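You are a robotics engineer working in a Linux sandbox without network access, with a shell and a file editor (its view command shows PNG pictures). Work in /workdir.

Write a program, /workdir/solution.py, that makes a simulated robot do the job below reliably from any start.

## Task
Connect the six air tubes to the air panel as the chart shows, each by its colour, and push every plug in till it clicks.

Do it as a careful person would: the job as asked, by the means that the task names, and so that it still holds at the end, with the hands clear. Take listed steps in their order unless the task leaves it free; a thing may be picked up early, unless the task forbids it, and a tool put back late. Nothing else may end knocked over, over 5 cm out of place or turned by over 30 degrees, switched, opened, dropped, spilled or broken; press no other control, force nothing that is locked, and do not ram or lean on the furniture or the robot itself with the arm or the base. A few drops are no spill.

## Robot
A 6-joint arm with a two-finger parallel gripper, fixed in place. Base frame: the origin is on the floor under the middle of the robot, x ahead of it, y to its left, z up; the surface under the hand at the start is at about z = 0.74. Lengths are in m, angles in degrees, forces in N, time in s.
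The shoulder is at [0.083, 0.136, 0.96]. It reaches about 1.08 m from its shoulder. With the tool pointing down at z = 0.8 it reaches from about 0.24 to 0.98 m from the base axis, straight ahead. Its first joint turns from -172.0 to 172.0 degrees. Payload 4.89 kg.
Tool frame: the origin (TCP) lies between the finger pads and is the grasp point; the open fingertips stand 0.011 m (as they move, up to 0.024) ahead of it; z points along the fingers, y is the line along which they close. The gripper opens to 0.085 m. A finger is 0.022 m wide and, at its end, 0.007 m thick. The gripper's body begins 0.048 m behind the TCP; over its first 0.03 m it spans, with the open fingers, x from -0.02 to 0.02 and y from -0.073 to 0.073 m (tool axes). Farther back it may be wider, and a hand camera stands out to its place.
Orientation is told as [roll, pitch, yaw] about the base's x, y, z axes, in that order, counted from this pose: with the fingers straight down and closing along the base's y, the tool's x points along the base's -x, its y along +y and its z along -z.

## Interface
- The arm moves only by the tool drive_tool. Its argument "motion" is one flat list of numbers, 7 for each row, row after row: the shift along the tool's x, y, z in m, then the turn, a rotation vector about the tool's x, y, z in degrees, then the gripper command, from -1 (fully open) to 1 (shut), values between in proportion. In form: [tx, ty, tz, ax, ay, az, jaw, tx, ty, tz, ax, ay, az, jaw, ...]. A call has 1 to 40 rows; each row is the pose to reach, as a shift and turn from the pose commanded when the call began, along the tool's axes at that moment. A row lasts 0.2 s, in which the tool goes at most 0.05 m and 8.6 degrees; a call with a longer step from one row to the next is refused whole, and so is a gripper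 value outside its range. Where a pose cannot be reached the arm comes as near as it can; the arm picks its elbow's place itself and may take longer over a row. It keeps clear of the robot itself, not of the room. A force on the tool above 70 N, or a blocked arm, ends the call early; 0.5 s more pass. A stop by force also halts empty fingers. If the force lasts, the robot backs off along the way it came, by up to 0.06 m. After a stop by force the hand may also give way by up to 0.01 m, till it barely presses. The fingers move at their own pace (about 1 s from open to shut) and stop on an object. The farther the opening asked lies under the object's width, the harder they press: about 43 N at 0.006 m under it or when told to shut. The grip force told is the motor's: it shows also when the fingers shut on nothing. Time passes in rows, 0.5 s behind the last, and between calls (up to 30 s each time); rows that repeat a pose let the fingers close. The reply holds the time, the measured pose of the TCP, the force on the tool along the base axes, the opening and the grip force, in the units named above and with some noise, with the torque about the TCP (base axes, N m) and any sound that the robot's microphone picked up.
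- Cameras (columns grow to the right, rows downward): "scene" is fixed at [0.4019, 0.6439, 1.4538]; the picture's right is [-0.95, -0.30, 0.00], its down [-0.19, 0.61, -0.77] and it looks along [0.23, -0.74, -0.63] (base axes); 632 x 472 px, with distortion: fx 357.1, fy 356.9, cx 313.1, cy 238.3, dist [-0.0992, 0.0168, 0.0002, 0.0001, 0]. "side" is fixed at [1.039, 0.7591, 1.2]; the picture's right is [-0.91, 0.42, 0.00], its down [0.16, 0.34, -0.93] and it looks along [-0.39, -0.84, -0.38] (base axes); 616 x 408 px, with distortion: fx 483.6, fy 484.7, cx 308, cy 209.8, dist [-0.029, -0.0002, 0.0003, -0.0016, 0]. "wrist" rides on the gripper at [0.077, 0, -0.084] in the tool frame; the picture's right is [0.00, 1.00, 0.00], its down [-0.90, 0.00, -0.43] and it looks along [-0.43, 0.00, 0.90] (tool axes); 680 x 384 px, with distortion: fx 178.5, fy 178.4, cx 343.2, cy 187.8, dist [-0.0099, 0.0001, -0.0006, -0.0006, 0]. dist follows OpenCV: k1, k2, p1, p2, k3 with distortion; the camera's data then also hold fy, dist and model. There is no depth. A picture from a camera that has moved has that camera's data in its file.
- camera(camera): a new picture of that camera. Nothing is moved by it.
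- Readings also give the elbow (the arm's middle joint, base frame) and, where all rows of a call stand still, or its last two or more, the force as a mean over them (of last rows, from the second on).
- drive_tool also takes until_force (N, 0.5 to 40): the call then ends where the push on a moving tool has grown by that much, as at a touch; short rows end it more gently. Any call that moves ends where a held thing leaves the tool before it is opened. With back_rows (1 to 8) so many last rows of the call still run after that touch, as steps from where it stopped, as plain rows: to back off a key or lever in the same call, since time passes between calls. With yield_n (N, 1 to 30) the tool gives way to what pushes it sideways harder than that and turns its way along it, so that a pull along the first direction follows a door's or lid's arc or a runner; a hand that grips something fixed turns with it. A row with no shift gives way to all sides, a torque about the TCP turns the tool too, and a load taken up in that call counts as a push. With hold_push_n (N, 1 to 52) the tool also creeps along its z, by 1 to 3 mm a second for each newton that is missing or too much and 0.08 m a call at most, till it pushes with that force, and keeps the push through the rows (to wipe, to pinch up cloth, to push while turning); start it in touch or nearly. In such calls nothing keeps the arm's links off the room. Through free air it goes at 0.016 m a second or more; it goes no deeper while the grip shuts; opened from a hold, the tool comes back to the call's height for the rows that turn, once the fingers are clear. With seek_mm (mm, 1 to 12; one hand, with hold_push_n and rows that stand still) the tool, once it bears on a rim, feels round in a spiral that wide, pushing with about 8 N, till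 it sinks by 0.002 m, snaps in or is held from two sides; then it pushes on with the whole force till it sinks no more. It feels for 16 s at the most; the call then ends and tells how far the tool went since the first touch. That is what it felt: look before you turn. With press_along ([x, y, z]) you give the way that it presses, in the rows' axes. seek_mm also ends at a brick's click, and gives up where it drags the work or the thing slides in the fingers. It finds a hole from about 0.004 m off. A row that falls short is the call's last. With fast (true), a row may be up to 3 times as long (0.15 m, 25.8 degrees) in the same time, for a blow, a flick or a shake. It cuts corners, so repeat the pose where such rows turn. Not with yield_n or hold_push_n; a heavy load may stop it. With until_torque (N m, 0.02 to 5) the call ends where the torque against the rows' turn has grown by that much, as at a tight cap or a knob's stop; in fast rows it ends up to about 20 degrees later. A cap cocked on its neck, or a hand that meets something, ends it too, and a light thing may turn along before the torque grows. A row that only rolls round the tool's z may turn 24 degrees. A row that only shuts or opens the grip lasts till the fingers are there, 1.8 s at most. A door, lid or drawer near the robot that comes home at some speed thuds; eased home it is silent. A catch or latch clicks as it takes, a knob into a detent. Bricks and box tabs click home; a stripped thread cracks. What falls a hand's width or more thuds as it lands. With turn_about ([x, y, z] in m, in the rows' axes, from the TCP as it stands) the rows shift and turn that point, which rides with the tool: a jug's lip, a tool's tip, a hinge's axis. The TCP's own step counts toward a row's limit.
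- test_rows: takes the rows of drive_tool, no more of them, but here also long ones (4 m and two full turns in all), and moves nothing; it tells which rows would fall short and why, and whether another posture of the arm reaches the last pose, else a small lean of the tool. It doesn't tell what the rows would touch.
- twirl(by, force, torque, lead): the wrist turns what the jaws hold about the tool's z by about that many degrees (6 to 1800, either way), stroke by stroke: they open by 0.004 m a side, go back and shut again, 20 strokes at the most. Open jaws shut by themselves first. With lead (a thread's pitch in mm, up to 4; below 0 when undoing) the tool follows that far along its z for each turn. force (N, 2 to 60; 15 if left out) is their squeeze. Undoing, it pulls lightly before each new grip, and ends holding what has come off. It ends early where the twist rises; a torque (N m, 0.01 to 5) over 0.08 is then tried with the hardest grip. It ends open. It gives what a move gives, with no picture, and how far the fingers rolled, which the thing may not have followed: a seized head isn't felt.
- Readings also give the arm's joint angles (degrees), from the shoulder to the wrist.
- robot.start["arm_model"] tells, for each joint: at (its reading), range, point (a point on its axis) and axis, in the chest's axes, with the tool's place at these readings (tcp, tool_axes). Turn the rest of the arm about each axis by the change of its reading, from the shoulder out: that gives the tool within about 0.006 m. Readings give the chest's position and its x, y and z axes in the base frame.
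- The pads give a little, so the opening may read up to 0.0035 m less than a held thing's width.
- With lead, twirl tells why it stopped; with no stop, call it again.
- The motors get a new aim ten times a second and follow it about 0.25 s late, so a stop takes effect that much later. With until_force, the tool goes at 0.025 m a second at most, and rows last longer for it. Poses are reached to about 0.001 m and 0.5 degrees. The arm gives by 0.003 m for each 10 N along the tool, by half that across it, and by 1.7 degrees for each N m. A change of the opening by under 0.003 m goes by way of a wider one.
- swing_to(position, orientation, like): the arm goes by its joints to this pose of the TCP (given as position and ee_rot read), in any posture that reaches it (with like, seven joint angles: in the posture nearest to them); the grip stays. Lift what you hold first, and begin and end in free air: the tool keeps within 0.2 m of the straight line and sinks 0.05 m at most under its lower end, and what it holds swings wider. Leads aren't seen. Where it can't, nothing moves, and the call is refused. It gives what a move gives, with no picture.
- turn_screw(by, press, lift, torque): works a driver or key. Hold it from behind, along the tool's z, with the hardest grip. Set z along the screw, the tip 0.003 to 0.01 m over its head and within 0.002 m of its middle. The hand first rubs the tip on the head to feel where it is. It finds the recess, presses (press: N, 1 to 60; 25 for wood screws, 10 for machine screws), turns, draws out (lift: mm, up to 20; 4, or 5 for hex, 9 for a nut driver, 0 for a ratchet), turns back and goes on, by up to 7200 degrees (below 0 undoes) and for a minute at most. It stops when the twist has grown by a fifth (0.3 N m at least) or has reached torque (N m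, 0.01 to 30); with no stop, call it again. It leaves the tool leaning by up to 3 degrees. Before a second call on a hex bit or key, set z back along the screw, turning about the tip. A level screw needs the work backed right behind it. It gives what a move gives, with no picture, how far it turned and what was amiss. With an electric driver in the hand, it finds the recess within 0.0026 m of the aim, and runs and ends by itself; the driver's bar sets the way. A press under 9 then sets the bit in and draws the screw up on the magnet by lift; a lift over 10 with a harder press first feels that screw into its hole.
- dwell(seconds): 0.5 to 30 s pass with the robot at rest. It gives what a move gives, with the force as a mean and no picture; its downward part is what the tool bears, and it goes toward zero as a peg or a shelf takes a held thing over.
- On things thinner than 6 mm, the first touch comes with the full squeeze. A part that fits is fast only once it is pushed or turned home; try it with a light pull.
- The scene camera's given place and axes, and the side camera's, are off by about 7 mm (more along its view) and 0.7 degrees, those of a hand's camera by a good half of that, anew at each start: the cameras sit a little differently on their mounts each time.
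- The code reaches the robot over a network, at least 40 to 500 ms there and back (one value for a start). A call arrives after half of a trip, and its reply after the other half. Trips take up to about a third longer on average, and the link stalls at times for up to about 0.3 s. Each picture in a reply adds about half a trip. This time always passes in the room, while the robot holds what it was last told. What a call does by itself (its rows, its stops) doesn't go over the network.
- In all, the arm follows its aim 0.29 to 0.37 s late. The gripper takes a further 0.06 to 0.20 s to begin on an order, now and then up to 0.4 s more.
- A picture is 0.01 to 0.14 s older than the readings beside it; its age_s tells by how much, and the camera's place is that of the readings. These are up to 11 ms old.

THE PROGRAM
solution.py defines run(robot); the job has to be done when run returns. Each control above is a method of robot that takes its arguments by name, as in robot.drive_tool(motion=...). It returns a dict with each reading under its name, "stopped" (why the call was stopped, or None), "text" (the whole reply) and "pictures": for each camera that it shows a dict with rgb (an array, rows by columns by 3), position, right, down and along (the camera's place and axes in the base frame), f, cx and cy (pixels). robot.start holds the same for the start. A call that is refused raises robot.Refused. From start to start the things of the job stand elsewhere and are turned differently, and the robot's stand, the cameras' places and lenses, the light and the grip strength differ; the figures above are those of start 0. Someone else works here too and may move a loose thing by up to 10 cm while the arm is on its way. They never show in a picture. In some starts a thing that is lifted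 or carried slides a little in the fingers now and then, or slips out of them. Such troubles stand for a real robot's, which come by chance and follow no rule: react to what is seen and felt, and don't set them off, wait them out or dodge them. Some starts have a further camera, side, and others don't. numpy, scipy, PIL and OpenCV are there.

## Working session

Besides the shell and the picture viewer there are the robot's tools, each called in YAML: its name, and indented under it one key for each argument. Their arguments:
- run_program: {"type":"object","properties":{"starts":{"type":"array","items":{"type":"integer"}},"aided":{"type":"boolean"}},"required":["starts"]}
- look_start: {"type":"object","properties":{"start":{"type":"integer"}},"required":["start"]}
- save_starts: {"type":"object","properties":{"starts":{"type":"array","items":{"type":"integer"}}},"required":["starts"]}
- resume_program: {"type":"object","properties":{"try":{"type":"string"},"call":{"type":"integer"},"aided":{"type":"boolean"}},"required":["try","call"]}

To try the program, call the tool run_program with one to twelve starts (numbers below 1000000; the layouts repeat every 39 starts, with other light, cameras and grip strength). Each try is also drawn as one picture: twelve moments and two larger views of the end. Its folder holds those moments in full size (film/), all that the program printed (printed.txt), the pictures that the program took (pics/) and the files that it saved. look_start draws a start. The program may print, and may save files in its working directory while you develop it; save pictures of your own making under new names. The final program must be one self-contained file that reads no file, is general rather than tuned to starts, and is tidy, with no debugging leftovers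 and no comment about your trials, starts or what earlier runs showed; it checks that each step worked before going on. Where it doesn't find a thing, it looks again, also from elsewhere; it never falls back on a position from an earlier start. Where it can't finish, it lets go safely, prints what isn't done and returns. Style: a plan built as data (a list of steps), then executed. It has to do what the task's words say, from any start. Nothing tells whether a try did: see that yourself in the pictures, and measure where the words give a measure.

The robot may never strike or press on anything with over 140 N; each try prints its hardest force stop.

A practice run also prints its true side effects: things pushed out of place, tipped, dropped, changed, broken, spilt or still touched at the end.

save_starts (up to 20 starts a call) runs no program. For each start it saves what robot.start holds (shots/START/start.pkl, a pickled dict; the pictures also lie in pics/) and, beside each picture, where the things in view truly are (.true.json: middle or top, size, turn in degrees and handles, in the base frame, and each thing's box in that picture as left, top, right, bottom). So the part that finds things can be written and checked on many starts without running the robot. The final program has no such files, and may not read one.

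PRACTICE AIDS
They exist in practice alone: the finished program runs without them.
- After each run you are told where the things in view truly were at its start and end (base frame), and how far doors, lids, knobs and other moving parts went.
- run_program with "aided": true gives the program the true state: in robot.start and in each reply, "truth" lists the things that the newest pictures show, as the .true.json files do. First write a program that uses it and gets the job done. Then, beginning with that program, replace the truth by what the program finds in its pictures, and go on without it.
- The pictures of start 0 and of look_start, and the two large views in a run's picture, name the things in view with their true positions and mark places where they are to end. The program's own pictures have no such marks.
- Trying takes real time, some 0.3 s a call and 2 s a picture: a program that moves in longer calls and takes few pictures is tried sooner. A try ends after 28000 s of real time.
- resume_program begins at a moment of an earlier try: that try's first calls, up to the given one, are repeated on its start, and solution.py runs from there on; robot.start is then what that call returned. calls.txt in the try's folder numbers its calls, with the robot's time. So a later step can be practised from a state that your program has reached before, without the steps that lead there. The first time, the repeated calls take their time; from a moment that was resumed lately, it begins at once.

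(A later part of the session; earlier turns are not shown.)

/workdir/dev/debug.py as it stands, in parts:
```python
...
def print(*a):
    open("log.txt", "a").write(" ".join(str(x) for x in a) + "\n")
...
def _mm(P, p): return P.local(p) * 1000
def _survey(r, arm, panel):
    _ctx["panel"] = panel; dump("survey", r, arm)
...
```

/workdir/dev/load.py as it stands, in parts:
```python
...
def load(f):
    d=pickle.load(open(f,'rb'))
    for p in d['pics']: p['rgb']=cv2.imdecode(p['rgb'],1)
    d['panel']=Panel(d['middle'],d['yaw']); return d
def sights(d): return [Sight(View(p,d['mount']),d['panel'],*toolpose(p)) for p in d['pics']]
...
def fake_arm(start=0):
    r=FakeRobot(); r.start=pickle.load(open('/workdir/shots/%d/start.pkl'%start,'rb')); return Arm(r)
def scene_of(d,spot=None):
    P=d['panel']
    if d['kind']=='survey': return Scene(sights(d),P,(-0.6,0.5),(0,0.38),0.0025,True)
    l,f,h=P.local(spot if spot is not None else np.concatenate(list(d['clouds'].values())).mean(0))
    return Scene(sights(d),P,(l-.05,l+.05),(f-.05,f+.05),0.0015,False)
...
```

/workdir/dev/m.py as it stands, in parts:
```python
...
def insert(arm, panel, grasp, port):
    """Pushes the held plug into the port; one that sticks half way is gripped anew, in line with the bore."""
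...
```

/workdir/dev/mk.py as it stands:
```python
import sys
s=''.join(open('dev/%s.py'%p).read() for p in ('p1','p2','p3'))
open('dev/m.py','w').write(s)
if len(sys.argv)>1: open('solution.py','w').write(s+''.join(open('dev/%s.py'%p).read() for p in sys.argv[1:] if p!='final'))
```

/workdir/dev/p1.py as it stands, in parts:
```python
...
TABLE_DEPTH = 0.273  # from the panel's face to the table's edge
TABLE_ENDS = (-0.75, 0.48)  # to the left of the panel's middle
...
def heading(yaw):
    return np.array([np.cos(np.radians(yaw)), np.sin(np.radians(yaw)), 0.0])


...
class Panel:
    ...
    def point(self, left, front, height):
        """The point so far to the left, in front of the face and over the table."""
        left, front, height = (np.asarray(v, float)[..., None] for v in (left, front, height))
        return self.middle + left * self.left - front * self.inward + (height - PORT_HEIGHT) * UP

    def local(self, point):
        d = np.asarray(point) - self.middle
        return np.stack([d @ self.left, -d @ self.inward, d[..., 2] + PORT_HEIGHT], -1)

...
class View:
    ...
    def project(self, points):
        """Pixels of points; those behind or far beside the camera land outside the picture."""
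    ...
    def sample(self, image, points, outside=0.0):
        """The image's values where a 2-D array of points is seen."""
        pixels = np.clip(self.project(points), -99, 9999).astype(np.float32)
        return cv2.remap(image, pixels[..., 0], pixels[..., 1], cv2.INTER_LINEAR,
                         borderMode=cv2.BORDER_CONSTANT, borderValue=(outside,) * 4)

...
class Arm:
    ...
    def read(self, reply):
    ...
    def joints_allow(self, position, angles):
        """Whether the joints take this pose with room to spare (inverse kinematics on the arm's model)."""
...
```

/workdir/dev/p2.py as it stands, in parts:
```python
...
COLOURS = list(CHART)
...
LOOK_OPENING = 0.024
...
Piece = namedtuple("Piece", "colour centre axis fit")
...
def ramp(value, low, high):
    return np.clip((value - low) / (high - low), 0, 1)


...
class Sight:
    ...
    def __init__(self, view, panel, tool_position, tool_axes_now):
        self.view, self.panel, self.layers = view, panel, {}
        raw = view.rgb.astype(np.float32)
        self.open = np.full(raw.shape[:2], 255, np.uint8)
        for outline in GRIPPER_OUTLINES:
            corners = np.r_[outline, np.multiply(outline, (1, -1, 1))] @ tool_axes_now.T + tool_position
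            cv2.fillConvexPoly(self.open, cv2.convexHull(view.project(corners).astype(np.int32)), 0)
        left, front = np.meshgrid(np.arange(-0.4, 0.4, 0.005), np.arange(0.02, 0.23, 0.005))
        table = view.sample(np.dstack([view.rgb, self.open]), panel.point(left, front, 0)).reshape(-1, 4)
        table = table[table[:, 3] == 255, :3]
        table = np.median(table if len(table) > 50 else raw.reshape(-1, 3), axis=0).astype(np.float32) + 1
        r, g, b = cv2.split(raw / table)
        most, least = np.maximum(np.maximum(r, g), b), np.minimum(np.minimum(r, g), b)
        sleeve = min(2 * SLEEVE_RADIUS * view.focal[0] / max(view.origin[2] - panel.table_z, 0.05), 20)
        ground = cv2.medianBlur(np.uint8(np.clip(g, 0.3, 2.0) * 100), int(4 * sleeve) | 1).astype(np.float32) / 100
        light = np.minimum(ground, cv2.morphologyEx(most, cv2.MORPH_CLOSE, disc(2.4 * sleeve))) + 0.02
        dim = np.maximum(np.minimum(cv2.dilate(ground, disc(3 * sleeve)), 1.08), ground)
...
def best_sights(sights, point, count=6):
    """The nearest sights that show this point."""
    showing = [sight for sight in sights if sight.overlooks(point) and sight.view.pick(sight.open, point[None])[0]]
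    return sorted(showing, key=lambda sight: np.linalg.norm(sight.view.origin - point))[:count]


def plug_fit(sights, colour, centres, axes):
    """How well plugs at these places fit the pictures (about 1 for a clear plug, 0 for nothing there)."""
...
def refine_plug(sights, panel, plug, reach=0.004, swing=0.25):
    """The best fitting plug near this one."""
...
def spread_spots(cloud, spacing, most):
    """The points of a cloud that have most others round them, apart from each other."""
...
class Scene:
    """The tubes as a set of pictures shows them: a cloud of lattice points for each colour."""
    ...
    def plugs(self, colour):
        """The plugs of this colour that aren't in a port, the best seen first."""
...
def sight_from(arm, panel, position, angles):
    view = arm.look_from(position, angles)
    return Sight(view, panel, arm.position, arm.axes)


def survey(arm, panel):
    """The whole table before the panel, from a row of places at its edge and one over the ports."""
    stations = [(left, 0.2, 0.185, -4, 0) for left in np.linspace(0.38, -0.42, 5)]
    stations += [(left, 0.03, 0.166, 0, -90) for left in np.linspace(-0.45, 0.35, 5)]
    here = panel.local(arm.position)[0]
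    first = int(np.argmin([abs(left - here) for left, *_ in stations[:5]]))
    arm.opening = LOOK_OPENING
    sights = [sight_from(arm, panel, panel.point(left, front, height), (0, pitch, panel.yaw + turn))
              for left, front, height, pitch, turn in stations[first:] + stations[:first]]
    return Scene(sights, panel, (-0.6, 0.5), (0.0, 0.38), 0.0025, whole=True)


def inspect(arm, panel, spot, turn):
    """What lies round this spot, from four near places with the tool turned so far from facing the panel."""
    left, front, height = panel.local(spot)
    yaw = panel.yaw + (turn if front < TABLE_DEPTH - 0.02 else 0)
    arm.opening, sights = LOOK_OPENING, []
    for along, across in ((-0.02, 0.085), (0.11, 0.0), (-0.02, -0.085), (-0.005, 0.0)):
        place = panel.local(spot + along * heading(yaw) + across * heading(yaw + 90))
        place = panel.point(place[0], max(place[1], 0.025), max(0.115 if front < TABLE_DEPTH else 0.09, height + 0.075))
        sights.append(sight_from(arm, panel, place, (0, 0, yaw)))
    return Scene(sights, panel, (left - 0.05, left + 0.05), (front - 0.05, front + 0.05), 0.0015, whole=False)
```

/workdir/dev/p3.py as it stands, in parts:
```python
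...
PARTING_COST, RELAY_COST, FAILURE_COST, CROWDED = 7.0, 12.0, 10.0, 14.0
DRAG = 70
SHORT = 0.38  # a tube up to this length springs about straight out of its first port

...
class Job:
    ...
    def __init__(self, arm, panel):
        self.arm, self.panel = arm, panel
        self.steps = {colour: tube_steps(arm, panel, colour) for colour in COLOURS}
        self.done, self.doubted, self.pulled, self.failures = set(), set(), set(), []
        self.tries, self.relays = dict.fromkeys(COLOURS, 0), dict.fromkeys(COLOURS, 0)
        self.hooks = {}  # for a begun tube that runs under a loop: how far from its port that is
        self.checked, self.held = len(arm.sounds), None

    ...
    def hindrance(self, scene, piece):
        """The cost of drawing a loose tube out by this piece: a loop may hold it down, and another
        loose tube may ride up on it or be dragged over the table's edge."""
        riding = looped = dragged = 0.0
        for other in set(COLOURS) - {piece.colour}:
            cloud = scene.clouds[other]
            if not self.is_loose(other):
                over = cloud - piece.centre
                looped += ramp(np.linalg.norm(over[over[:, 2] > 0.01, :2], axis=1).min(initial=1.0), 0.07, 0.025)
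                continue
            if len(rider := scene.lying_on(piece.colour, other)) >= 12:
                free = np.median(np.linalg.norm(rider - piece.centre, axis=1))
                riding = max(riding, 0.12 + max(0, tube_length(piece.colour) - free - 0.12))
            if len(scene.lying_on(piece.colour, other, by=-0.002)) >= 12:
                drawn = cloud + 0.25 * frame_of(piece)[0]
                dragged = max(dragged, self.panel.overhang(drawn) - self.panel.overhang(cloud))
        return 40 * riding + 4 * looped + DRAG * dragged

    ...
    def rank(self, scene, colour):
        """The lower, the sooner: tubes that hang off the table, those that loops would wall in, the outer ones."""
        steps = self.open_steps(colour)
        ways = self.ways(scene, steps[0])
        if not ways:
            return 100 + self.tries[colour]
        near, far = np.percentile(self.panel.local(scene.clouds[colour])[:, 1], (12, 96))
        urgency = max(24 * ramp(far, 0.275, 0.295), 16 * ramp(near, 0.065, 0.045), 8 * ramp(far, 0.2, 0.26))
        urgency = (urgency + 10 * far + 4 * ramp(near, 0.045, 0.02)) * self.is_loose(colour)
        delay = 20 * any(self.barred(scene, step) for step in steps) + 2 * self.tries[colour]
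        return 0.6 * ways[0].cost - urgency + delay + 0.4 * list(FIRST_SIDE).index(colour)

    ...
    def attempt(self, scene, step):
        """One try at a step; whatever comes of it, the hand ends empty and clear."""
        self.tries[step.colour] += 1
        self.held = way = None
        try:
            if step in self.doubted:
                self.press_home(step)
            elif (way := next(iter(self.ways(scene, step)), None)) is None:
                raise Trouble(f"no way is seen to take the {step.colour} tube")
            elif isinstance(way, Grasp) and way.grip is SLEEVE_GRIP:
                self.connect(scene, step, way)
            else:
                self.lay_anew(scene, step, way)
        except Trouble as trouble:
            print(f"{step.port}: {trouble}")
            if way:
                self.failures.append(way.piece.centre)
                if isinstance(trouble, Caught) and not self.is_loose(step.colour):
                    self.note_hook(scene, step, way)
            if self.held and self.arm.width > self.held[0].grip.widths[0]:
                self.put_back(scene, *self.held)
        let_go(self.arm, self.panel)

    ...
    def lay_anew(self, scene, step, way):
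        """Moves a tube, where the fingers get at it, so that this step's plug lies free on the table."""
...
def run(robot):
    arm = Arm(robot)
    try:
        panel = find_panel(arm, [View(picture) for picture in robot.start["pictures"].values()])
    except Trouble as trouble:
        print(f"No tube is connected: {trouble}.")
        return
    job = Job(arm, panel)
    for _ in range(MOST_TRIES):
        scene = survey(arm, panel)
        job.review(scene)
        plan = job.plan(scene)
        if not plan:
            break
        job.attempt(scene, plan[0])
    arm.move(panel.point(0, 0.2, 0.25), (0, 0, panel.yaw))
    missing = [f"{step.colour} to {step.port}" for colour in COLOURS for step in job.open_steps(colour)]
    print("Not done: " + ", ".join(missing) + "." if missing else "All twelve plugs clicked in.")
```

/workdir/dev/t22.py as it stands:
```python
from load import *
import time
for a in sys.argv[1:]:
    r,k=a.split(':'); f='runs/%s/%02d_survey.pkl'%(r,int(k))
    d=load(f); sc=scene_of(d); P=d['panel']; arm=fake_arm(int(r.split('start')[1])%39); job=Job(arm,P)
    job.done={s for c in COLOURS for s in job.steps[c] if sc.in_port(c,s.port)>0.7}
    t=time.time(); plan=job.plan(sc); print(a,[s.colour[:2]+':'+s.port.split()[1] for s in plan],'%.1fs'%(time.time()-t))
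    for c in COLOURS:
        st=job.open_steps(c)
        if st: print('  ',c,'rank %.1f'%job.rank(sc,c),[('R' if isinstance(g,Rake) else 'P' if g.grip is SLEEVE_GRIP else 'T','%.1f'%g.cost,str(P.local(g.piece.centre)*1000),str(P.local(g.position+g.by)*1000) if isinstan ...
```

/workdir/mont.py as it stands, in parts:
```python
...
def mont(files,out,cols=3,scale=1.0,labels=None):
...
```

View /workdir/view/a.png

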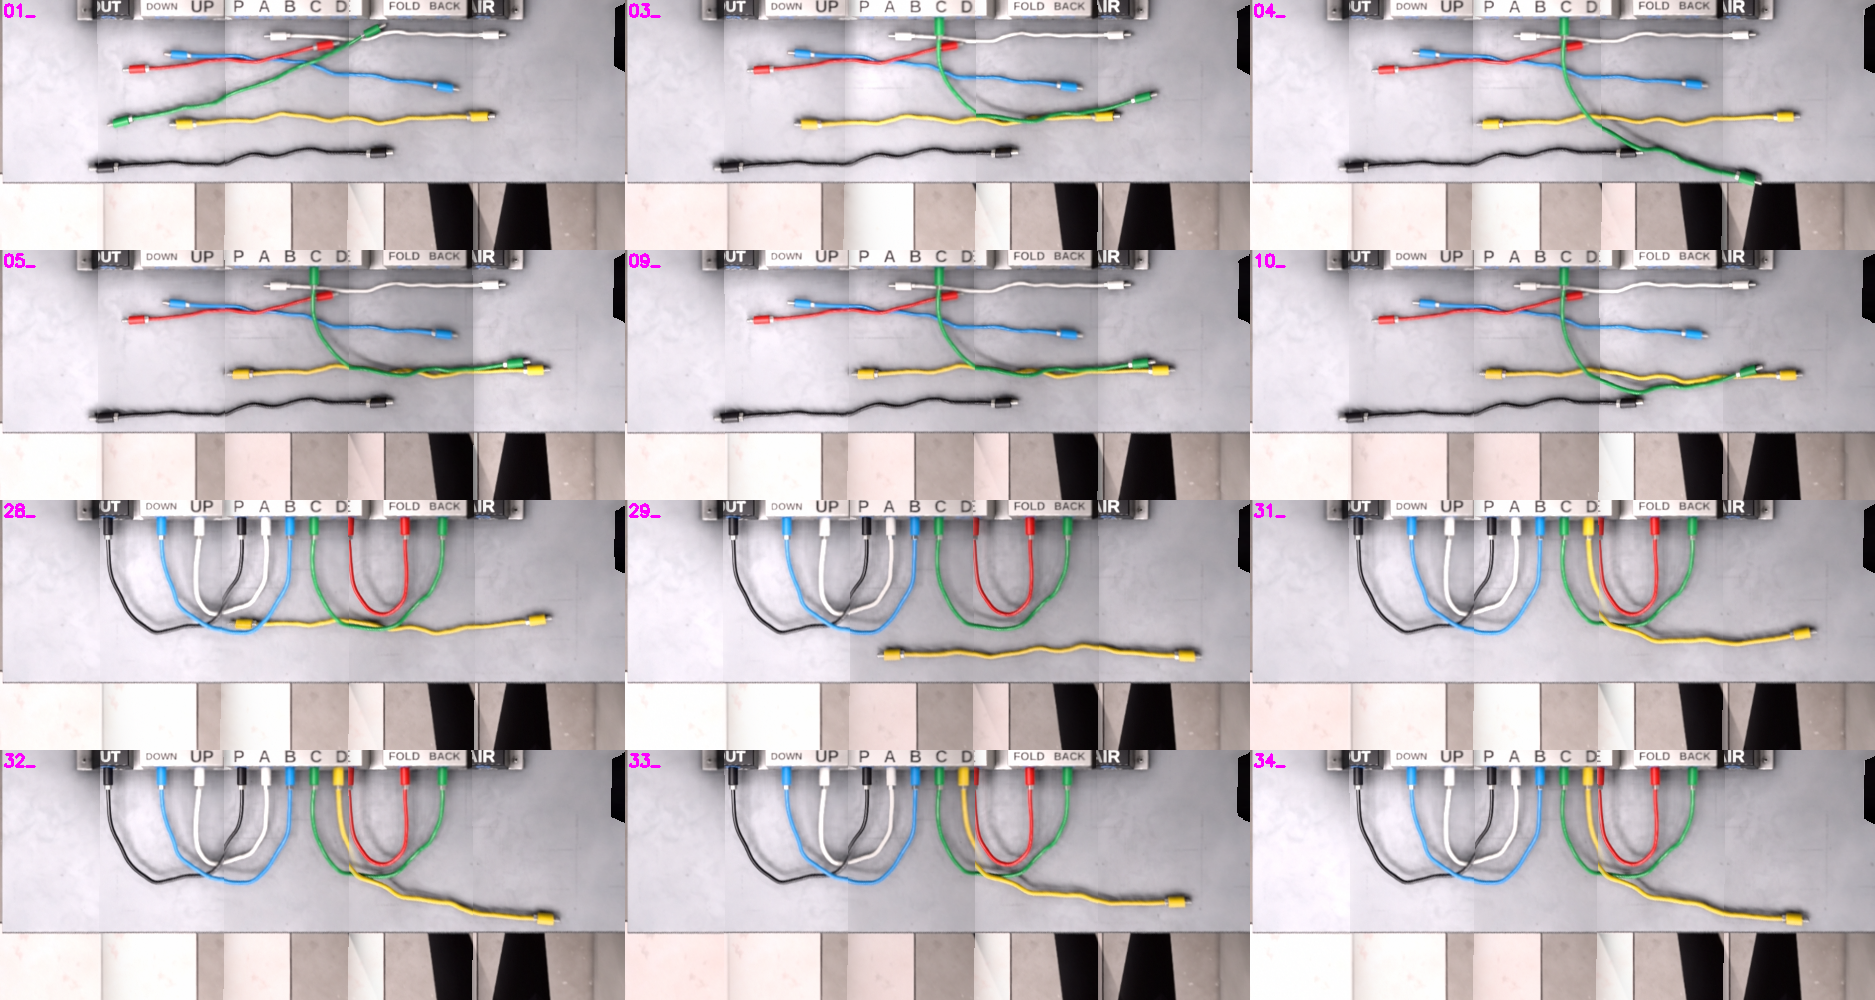

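```bash
cd /workdir; ls runs/032_start253 | grep -v pkl; grep -c . runs/032_start253/calls.txt; sed -n '695,735p' runs/032_start253/calls.txt | cut -c1-200; python3 - <<'E'
import sys; sys.path.insert(0,'dev')
from load import *
d=load('runs/032_start253/01_survey.pkl'); P=d['panel']; print(P.middle,P.yaw)
arm=fake_arm(253%39); print(arm.chest, arm.model)
for l,f in ((-.4,.185),(-.395,.245),(-.385,.16),(-.418,.222),(-.35,.13)):
    p=P.point(l,f,0.025); print(l,f,p*1000,[arm.joints_allow(p,np.array([0,0,P.yaw+t])) for t in (-70,-80,-90,-100)])
E
```

```text
calls.txt
film
film.png
log.txt
pics
printed.txt
solution.py
834
695 1445.5 s camera
696 1447.8 s drive_tool
697 1447.8 s camera
698 1451.5 s drive_tool
699 1451.6 s camera
700 1453.8 s drive_tool
701 1453.9 s camera
702 1459.6 s drive_tool
703 1462.3 s drive_tool
704 1465.6 s drive_tool
705 1467.3 s drive_tool
706 1483.2 s drive_tool
707 1486.1 s drive_tool
708 1487.5 s drive_tool
709 1489.0 s drive_tool
710 1490.3 s drive_tool
711 1493.6 s drive_tool
712 1493.8 s camera
713 1496.2 s drive_tool
714 1496.2 s camera
715 1499.9 s drive_tool
716 1500.0 s camera
717 1502.2 s drive_tool
718 1502.3 s camera
719 1504.5 s drive_tool
720 1504.6 s camera
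721 1506.8 s drive_tool
722 1506.9 s camera
723 1509.4 s drive_tool
724 1509.5 s camera
725 1513.2 s drive_tool
726 1513.4 s camera
727 1515.6 s drive_tool
728 1515.7 s camera
729 1517.9 s drive_tool
730 1518.0 s camera
731 1523.7 s drive_tool
732 1526.4 s drive_tool
733 1529.8 s drive_tool
734 1531.1 s drive_tool
735 1549.5 s drive_tool
[ 0.7 -0.2  0.8] -45.046560691871115
[0. 0. 1.] {'at': [-81.23, -12.23, 0.0, 109.1, 96.86, 90.0, -81.23], 'range': [[-170.0, 170.0], [-95.0, 112.0], [0.0, 0.0], [2.0, 164.0], [-66.0, 273.0], [-170.0, 170.0], [-175.0, 175.0]], 'point': [[0.06, 0.0, 0.0], [0.1964, 0.021, 0.0], [0.1964, 0.021, 0.0], [0.0532, 0.0901, 0.4153], [0.1125, -0.2946, 0.3685], [0.238, -0.2752, 0.3685], [0.2533, -0.374, 0.2685]], 'axis': [[0.0, 0.0, 1.0], [0.9883, 0.1525, 0.0], [0.0, 0.0, 0.0], [0.9883, 0.1525, 0.0], [-0.9883, -0.1525, 0.0], [-0.1525, 0.9883, 0.0], [-0.0001, 0.0, -1.0]], 'slides': [False, False, False, False, False, False, False], 'tcp': [0.2533, -0.374, 0.1264], 'tool_axes': [[-1.0, 0.0, 0.0001], [0.0, 1.0, 0.0], [-0.0001, 0.0, -1.0]]}
-0.4 0.185 [ 285.8 -370.6  765.7] [True, True, True, True]
-0.395 0.245 [ 246.9 -324.6  765.7] [True, True, True, True]
-0.385 0.16 [ 314.1 -377.7  765.7] [True, True, True, True]
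-0.418 0.222 [ 246.9 -357.1  765.7] [True, True, True, True]
-0.35 0.13 [ 360.  -374.2  765.7] [True, True, True, True]
```

```bash
cd /workdir; python3 dev/t22.py 032_start253:3 032_start253:28 032_start253:31 032_start253:32 2>&1 | grep -E 'start|green|yellow' | cut -c1-220; cat > dev/t44.py <<'E'
from load import *
r,k,c=sys.argv[1:4]
d=load('runs/%s/%02d_survey.pkl'%(r,int(k))); sc=scene_of(d); P=d['panel']
for p in sc.plugs(c): print(P.local(p.centre)*1000,p.axis,p.fit)
cl=P.local(sc.clouds[c]); print(len(cl),cl.min(0)*1000,cl.max(0)*1000)
print([ (P.local(s.view.origin)*1000).round() for s in sc.sights])
ims=[]
for s in sc.sights:
    if P.local(s.view.origin)[0]<-0.2: ims+= [s.view.rgb[...,::-1].copy(), cv2.cvtColor(s.maps[...,COLOURS.index(c)],cv2.COLOR_GRAY2BGR)]
mont(ims,'view/a.png',cols=4)
E
python3 dev/t44.py 032_start253 31 yellow
```

```text
032_start253:3 ['gr:BACK', 'bl:OUT', 'bl:P', 'bl:DOWN', 'bl:B', 'wh:A', 'wh:UP', 're:FOLD', 're:E', 'ye:D', 'ye:AIR'] 0.0s
   green rank 0.8 [('P', '0.0', '[-347.4  127.8    6.4]', (-73, '[0. 0.]', '[-5.   0.  17.5]')), ('R', '20.4', '[-264.2  153.8    5.9]', '[-342.7  154.7   23.6]')]
   yellow rank -0.5 [('P', '0.0', '[185.3 171.5   5.8]', (89, '[0. 0.]', '[-5.   0.  17.5]')), ('R', '12.0', '[-286.8  157.7    6.8]', '[-342.7  154.7   23.6]')]
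032_start253:28 ['ye:D', 'ye:AIR'] 0.5s
   yellow rank 6.9 [('T', '12.5', '[-306.8  175.3    2.4]', (-85, '[0.  5.5]', '[ 0.   0.  21.3]')), ('T', '12.6', '[-299.1  176.1    2.7]', (-86, '[0. 0.]', '[ 0.   0.  20.9]'))]
032_start253:31 ['ye:AIR'] 0.0s
   yellow rank 8.3 [('T', '11.9', '[-294.6  201.7    4.9]', (-91, '[0.  0.5]', '[ 0.   0.  19.1]')), ('T', '12.2', '[-304.4  201.4    4.4]', (-82, '[0.  5.6]', '[ 0.   0.  20.6]'))]
032_start253:32 ['ye:AIR'] 0.0s
   yellow rank 8.5 [('T', '12.2', '[-286.3  234.7    4.6]', (-100, '[0.  0.5]', '[ 0.   0.  19.4]')), ('T', '12.5', '[-305.   236.5    3.8]', (-93, '[0.  6.5]', '[ 0.   0.  21.3]'))]
1430 [-415.    6.    1.] [-45.  206.   41.6]
[array([-18., 283., 273.]), array([-222.,  284.,  270.]), array([-421.,  283.,  274.]), array([-374.,   29.,  260.]), array([-175.,   30.,  259.]), array([ 26.,  32., 259.]), array([226.,  31., 260.]), array([427.,  31., 258.]), array([379., 284., 273.]), array([179., 284., 274.])]
```

View /workdir/view/a.png

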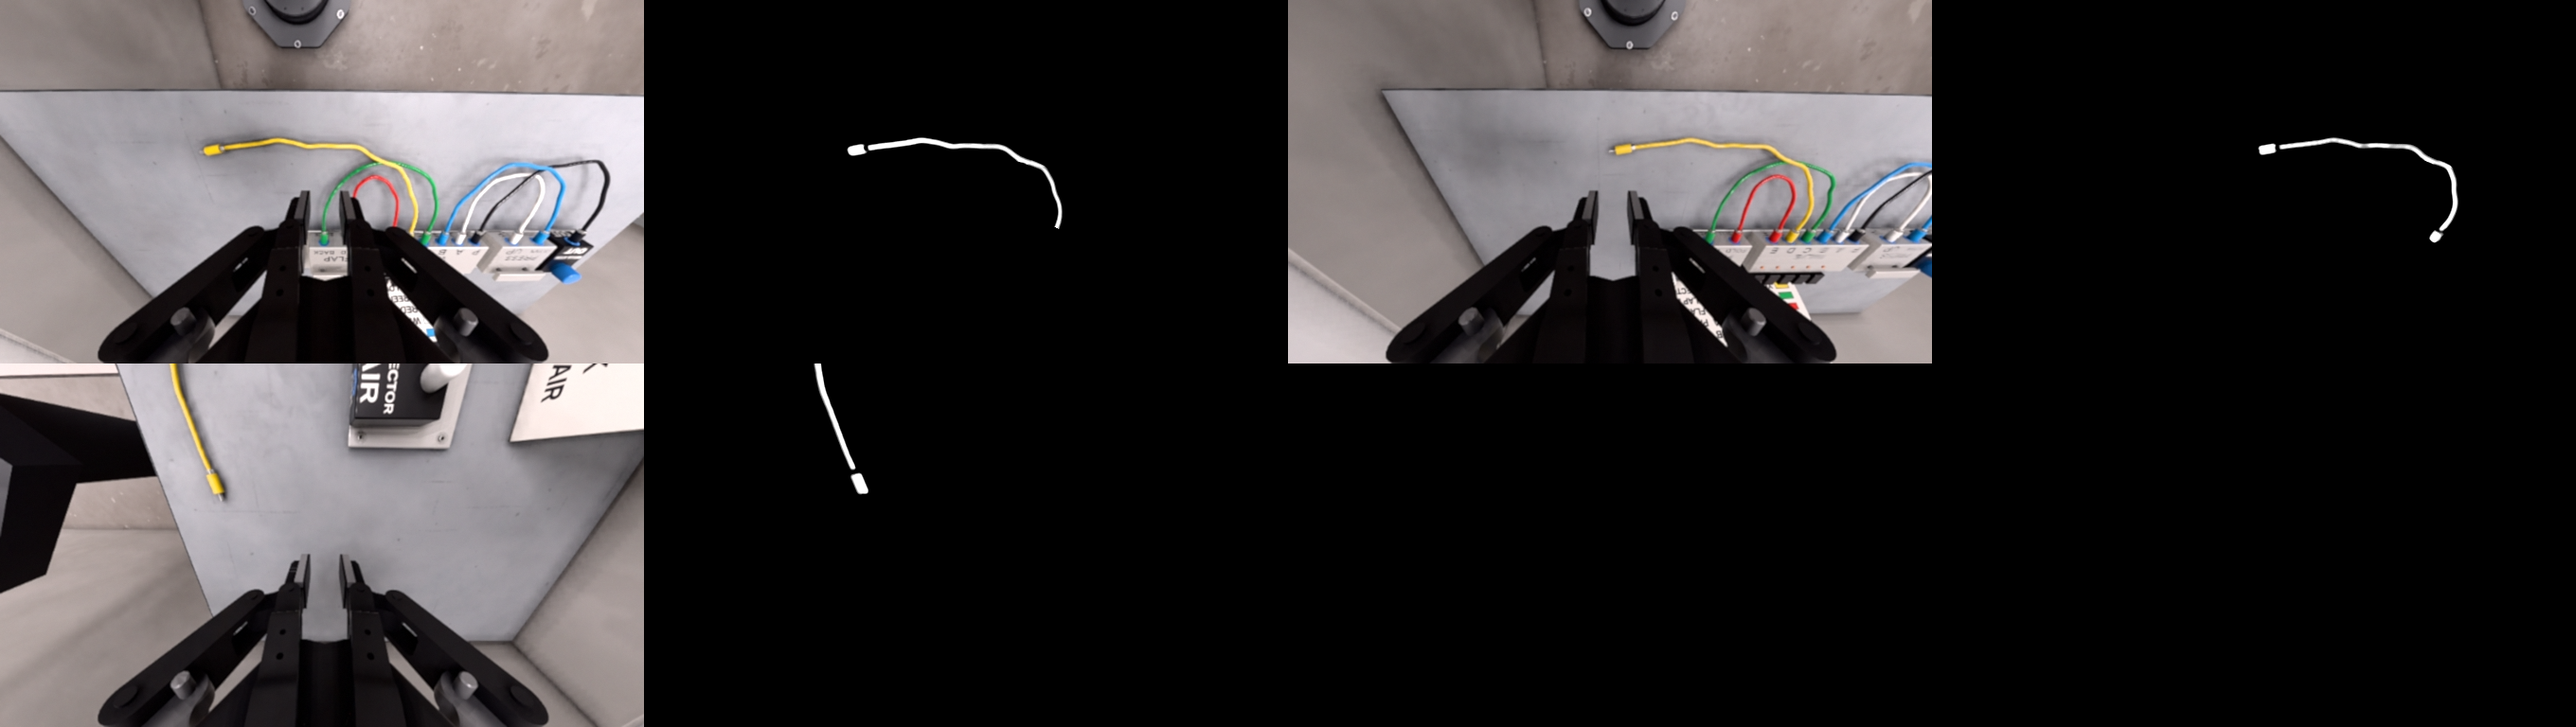

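```bash
cd /workdir; cat > dev/t45.py <<'E'
from load import *
r,k,c=sys.argv[1:4]
d=load('runs/%s/%02d_survey.pkl'%(r,int(k))); sc=scene_of(d); P=d['panel']
print('mount',d['mount']*1000)
cl=sc.clouds[c]; T=cKDTree(cl)
for s in spread_spots(cl,0.02,30): print(P.local(s)*1000,len(T.query_ball_point(s,0.008)),end=' | ')
print()
l,f=map(float,sys.argv[4:6]); g=Piece(c,P.point(l/1000,f/1000,0.007),heading(P.yaw+float(sys.argv[6])),1)
p=refine_plug(sc.sights,P,g); print(P.local(p.centre)*1000,p.axis,p.fit)
ims=[]
for s in best_sights(sc.sights,p.centre):
    print(P.local(s.view.origin)*1000, plug_fit([s,s],c,p.centre[None],p.axis[None]))
    y,x=np.mgrid[-0.03:0.03:0.0003,0.06:-0.06:-0.0003]; pts=P.point(P.local(p.centre)[0]+x,P.local(p.centre)[1]+y,0.007)
    im=s.view.sample(s.view.rgb,pts)[...,::-1].copy(); cv2.drawMarker(im,(200,100),(255,0,255)); ims.append(im)
mont(ims,'view/a.png',cols=3)
E
python3 dev/t45.py 032_start253 31 yellow -400 185 -75
```

```text
mount [ 0.   5.  -8.4  1.2  5.5 -6. ]
[-52.5  16.   35.4] 105 | [-217.5  193.5    7.2] 65 | [-252.5  193.5    4.1] 57 | [-275.   198.5    4.1] 56 | [-117.5  168.5   19.8] 54 | [-295.   201.     4.1] 53 | [-195.   193.5    7.2] 53 | [-175.   196.    10.4] 41 | [-52.5  43.5  38.5] 41 | [-155.   186.    13.5] 38 | [-97.5 161.   22.9] 38 | [-137.5  176.    16.6] 37 | [-315.   198.5    4.1] 35 | [-55.   63.5  38.5] 35 | [-82.5 138.5  29.1] 31 | [-60.   86.   35.4] 30 | [-67.5 108.5  35.4] 30 | [-65.    6.   22.9] 17 | [-402.5  183.5   16.6] 15 | 
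[-403.3  186.7    6.1] [-0.6 -0.8  0. ] 0.9456986835943122
[-420.9  282.6  274. ] [1.]
[-373.9   28.7  260. ] [1.]
[-221.9  284.2  269.9] [0.8]
[-17.6 283.4 273.5] [0.8]
[427.   30.8 257.8] [0.]
```

View /workdir/view/a.png

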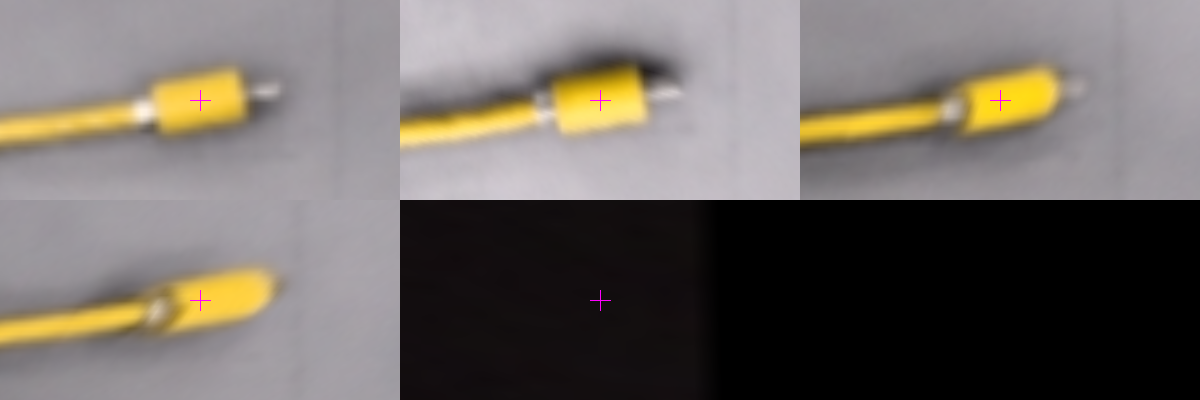

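```bash
cd /workdir; cat > dev/t46.py <<'E'
from load import *
ims=[]
for r in sys.argv[1:]:
    r,k=r.split(':')
    d=load('runs/%s/%02d_survey.pkl'%(r,int(k))); P=d['panel']
    s=max(sights(d),key=lambda s:P.local(s.view.origin)[0]-P.local(s.view.origin)[1])
    im=np.uint8(255*(s.view.rgb[...,::-1]/255.)**0.6); im=cv2.resize(im,None,fx=1.4,fy=1.4)
    cs,_=cv2.findContours(cv2.resize(255-s.open,None,fx=1.4,fy=1.4),cv2.RETR_LIST,cv2.CHAIN_APPROX_NONE); cv2.drawContours(im,cs,-1,(0,255,0),1)
    for l in (-0.2,-0.3,-0.4,-0.5):
        for f in (0.05,0.1,0.185,0.25): cv2.circle(im,tuple((1.4*s.view.project(P.point(l,f,0.007))).astype(int)),2,(255,0,255),-1)
    ims.append(im)
mont(ims,'view/a.png',cols=2)
E
python3 dev/t46.py 032_start253:31 032_start260:1 029_start256:1 028_start242:1
```

```text
(no output)
```

View /workdir/view/a.png

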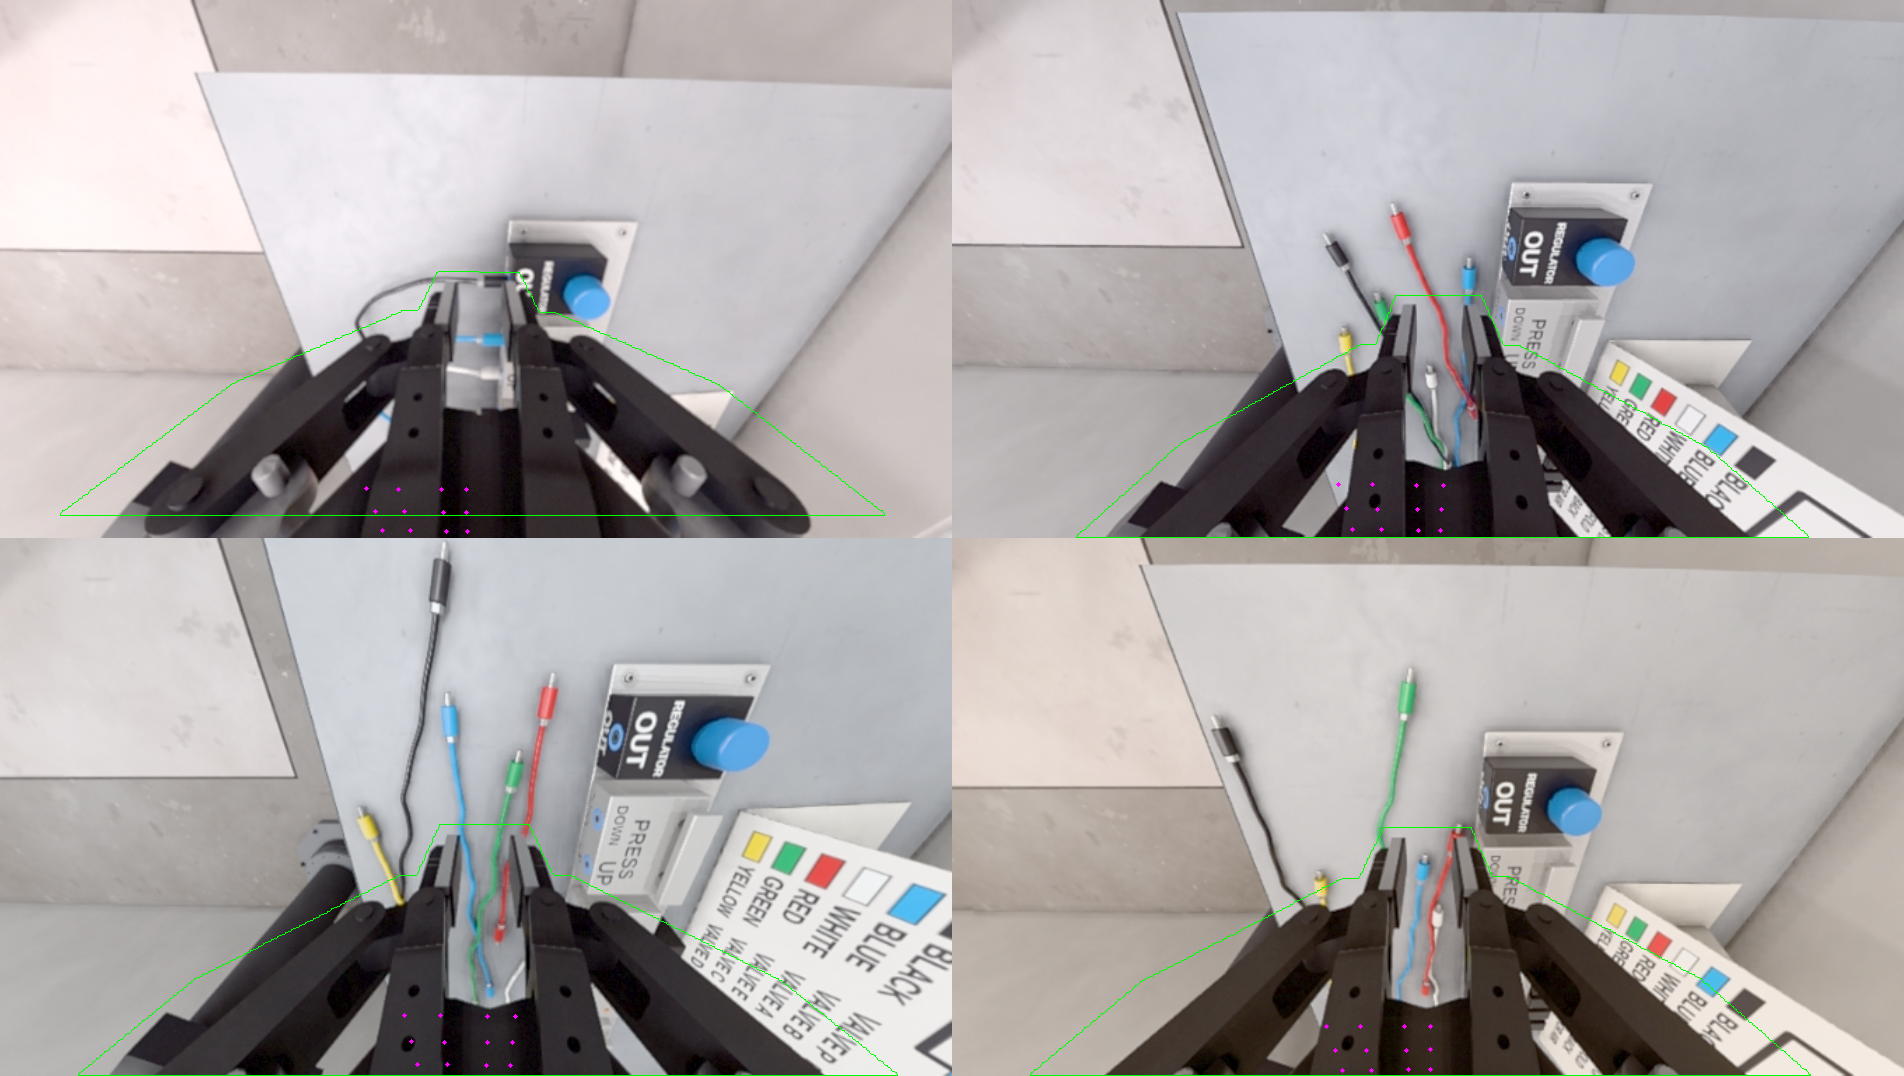

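```bash
cd /workdir; python3 - <<'E'
s=open('dev/p2.py').read()
s=s.replace('''            cv2.fillConvexPoly(self.open, cv2.convexHull(view.project(corners).astype(np.int32)), 0)
''','''            cv2.fillConvexPoly(self.open, cv2.convexHull(view.project(corners).astype(np.int32)), 0)
        self.open = np.minimum.accumulate(self.open)
''')
old=s[s.index('def survey'):s.index('def inspect')]
new='''def survey(arm, panel, shift):
    """The whole table before the panel, from a row of places at its edge and one over the ports;
    `shift` moves the two rows against each other."""
    stations = [(left, 0.2, 0.185, -4, 0) for left in np.linspace(0.38, -0.42, 5) + shift]
    stations += [(left, 0.03, 0.166, 0, -90) for left in np.linspace(-0.45, 0.35, 5) - shift]
    here = panel.local(arm.position)[0]
    first = int(np.argmin([abs(left - here) for left, *_ in stations[:5]]))
    arm.opening = LOOK_OPENING
    sights = [sight_from(arm, panel, panel.point(left, front, height), (0, pitch, panel.yaw + turn))
              for left, front, height, pitch, turn in stations[first:] + stations[:first]]
    return Scene(sights, panel, (-0.6, 0.5), (0.0, 0.38), 0.0025, whole=True)


'''
s=s.replace(old,new)
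open('dev/p2.py','w').write(s)
s=open('dev/p3.py').read()
s=s.replace("        scene = survey(arm, panel)\n","        scene = survey(arm, panel, SURVEY_SHIFTS[job.troubles % len(SURVEY_SHIFTS)])\n")
s=s.replace("DRAG = 70\n","SURVEY_SHIFTS = (0.0, 0.04, -0.04, 0.02, -0.02)  # after so many failed tries in a row\n").replace("DRAG * dragged","70 * dragged")
s=s.replace("self.checked, self.held = len(arm.sounds), None","self.checked, self.held, self.troubles = len(arm.sounds), None, 0")
s=s.replace('''                self.lay_anew(scene, step, way)
        except Trouble as trouble:
            print(f"{step.port}: {trouble}")
''','''                self.lay_anew(scene, step, way)
            self.troubles = 0
        except Trouble as trouble:
            print(f"{step.port}: {trouble}")
            self.troubles += 1
''')
s=s.replace('''        near, far = np.percentile(self.panel.local(scene.clouds[colour])[:, 1], (12, 96))
        urgency = max(24 * ramp(far, 0.275, 0.295), 16 * ramp(near, 0.065, 0.045), 8 * ramp(far, 0.2, 0.26))
''','''        (_, near), (end, far) = np.percentile(self.panel.local(scene.clouds[colour])[:, :2], (12, 96), axis=0)
        hanging = max(ramp(far - TABLE_DEPTH, 0.002, 0.022), ramp(end - TABLE_ENDS[1], -0.02, 0.0))
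        urgency = max(24 * hanging, 16 * ramp(near, 0.065, 0.045), 8 * ramp(far, 0.2, 0.26))
''')
open('dev/p3.py','w').write(s)
s=open('dev/debug.py').read()
s=s.replace("def _survey(r, arm, panel):","def _survey(r, arm, panel, shift):")
open('dev/debug.py','w').write(s)
E
python3 dev/mk.py debug; python3 dev/t22.py 032_start253:28 032_start253:31 032_start253:32 032_start253:4 2>&1 | grep -E 'start|green|yellow' | cut -c1-220
```

```text
032_start253:28 ['ye:D', 'ye:AIR'] 0.3s
   yellow rank -0.7 [('P', '0.0', '[-379.5  164.3    5.9]', (-82, '[0. 0.]', '[-5.   0.  17.5]')), ('P', '26.9', '[ 91.3 171.    5.7]', (88, '[0. 0.]', '[-9.   0.  17.5]'))]
032_start253:31 ['ye:AIR'] 0.0s
   yellow rank 1.2 [('P', '0.0', '[-403.4  186.7    6. ]', (-80, '[0. 0.]', '[-5.   0.  17.5]'))]
032_start253:32 ['ye:AIR'] 0.0s
   yellow rank 1.2 [('P', '0.0', '[-392.3  244.4    6.1]', (-94, '[0. 0.]', '[-5.   0.  17.5]'))]
032_start253:4 ['gr:BACK', 'bl:OUT', 'bl:P', 'bl:DOWN', 'bl:B', 'wh:A', 'wh:UP', 're:FOLD', 're:E', 'ye:D', 'ye:AIR'] 0.0s
   green rank 1.2 [('P', '0.6', '[-313.4  260.     6.2]', (-105, '[0. 0.]', '[-9.   0.  17.5]'))]
   yellow rank -0.5 [('P', '0.0', '[-376.1  158.9    5.9]', (-88, '[0. 0.]', '[-5.   0.  17.5]')), ('P', '0.0', '[ 95.6 171.    6. ]', (91, '[0. 0.]', '[-5.   0.  17.5]'))]
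```

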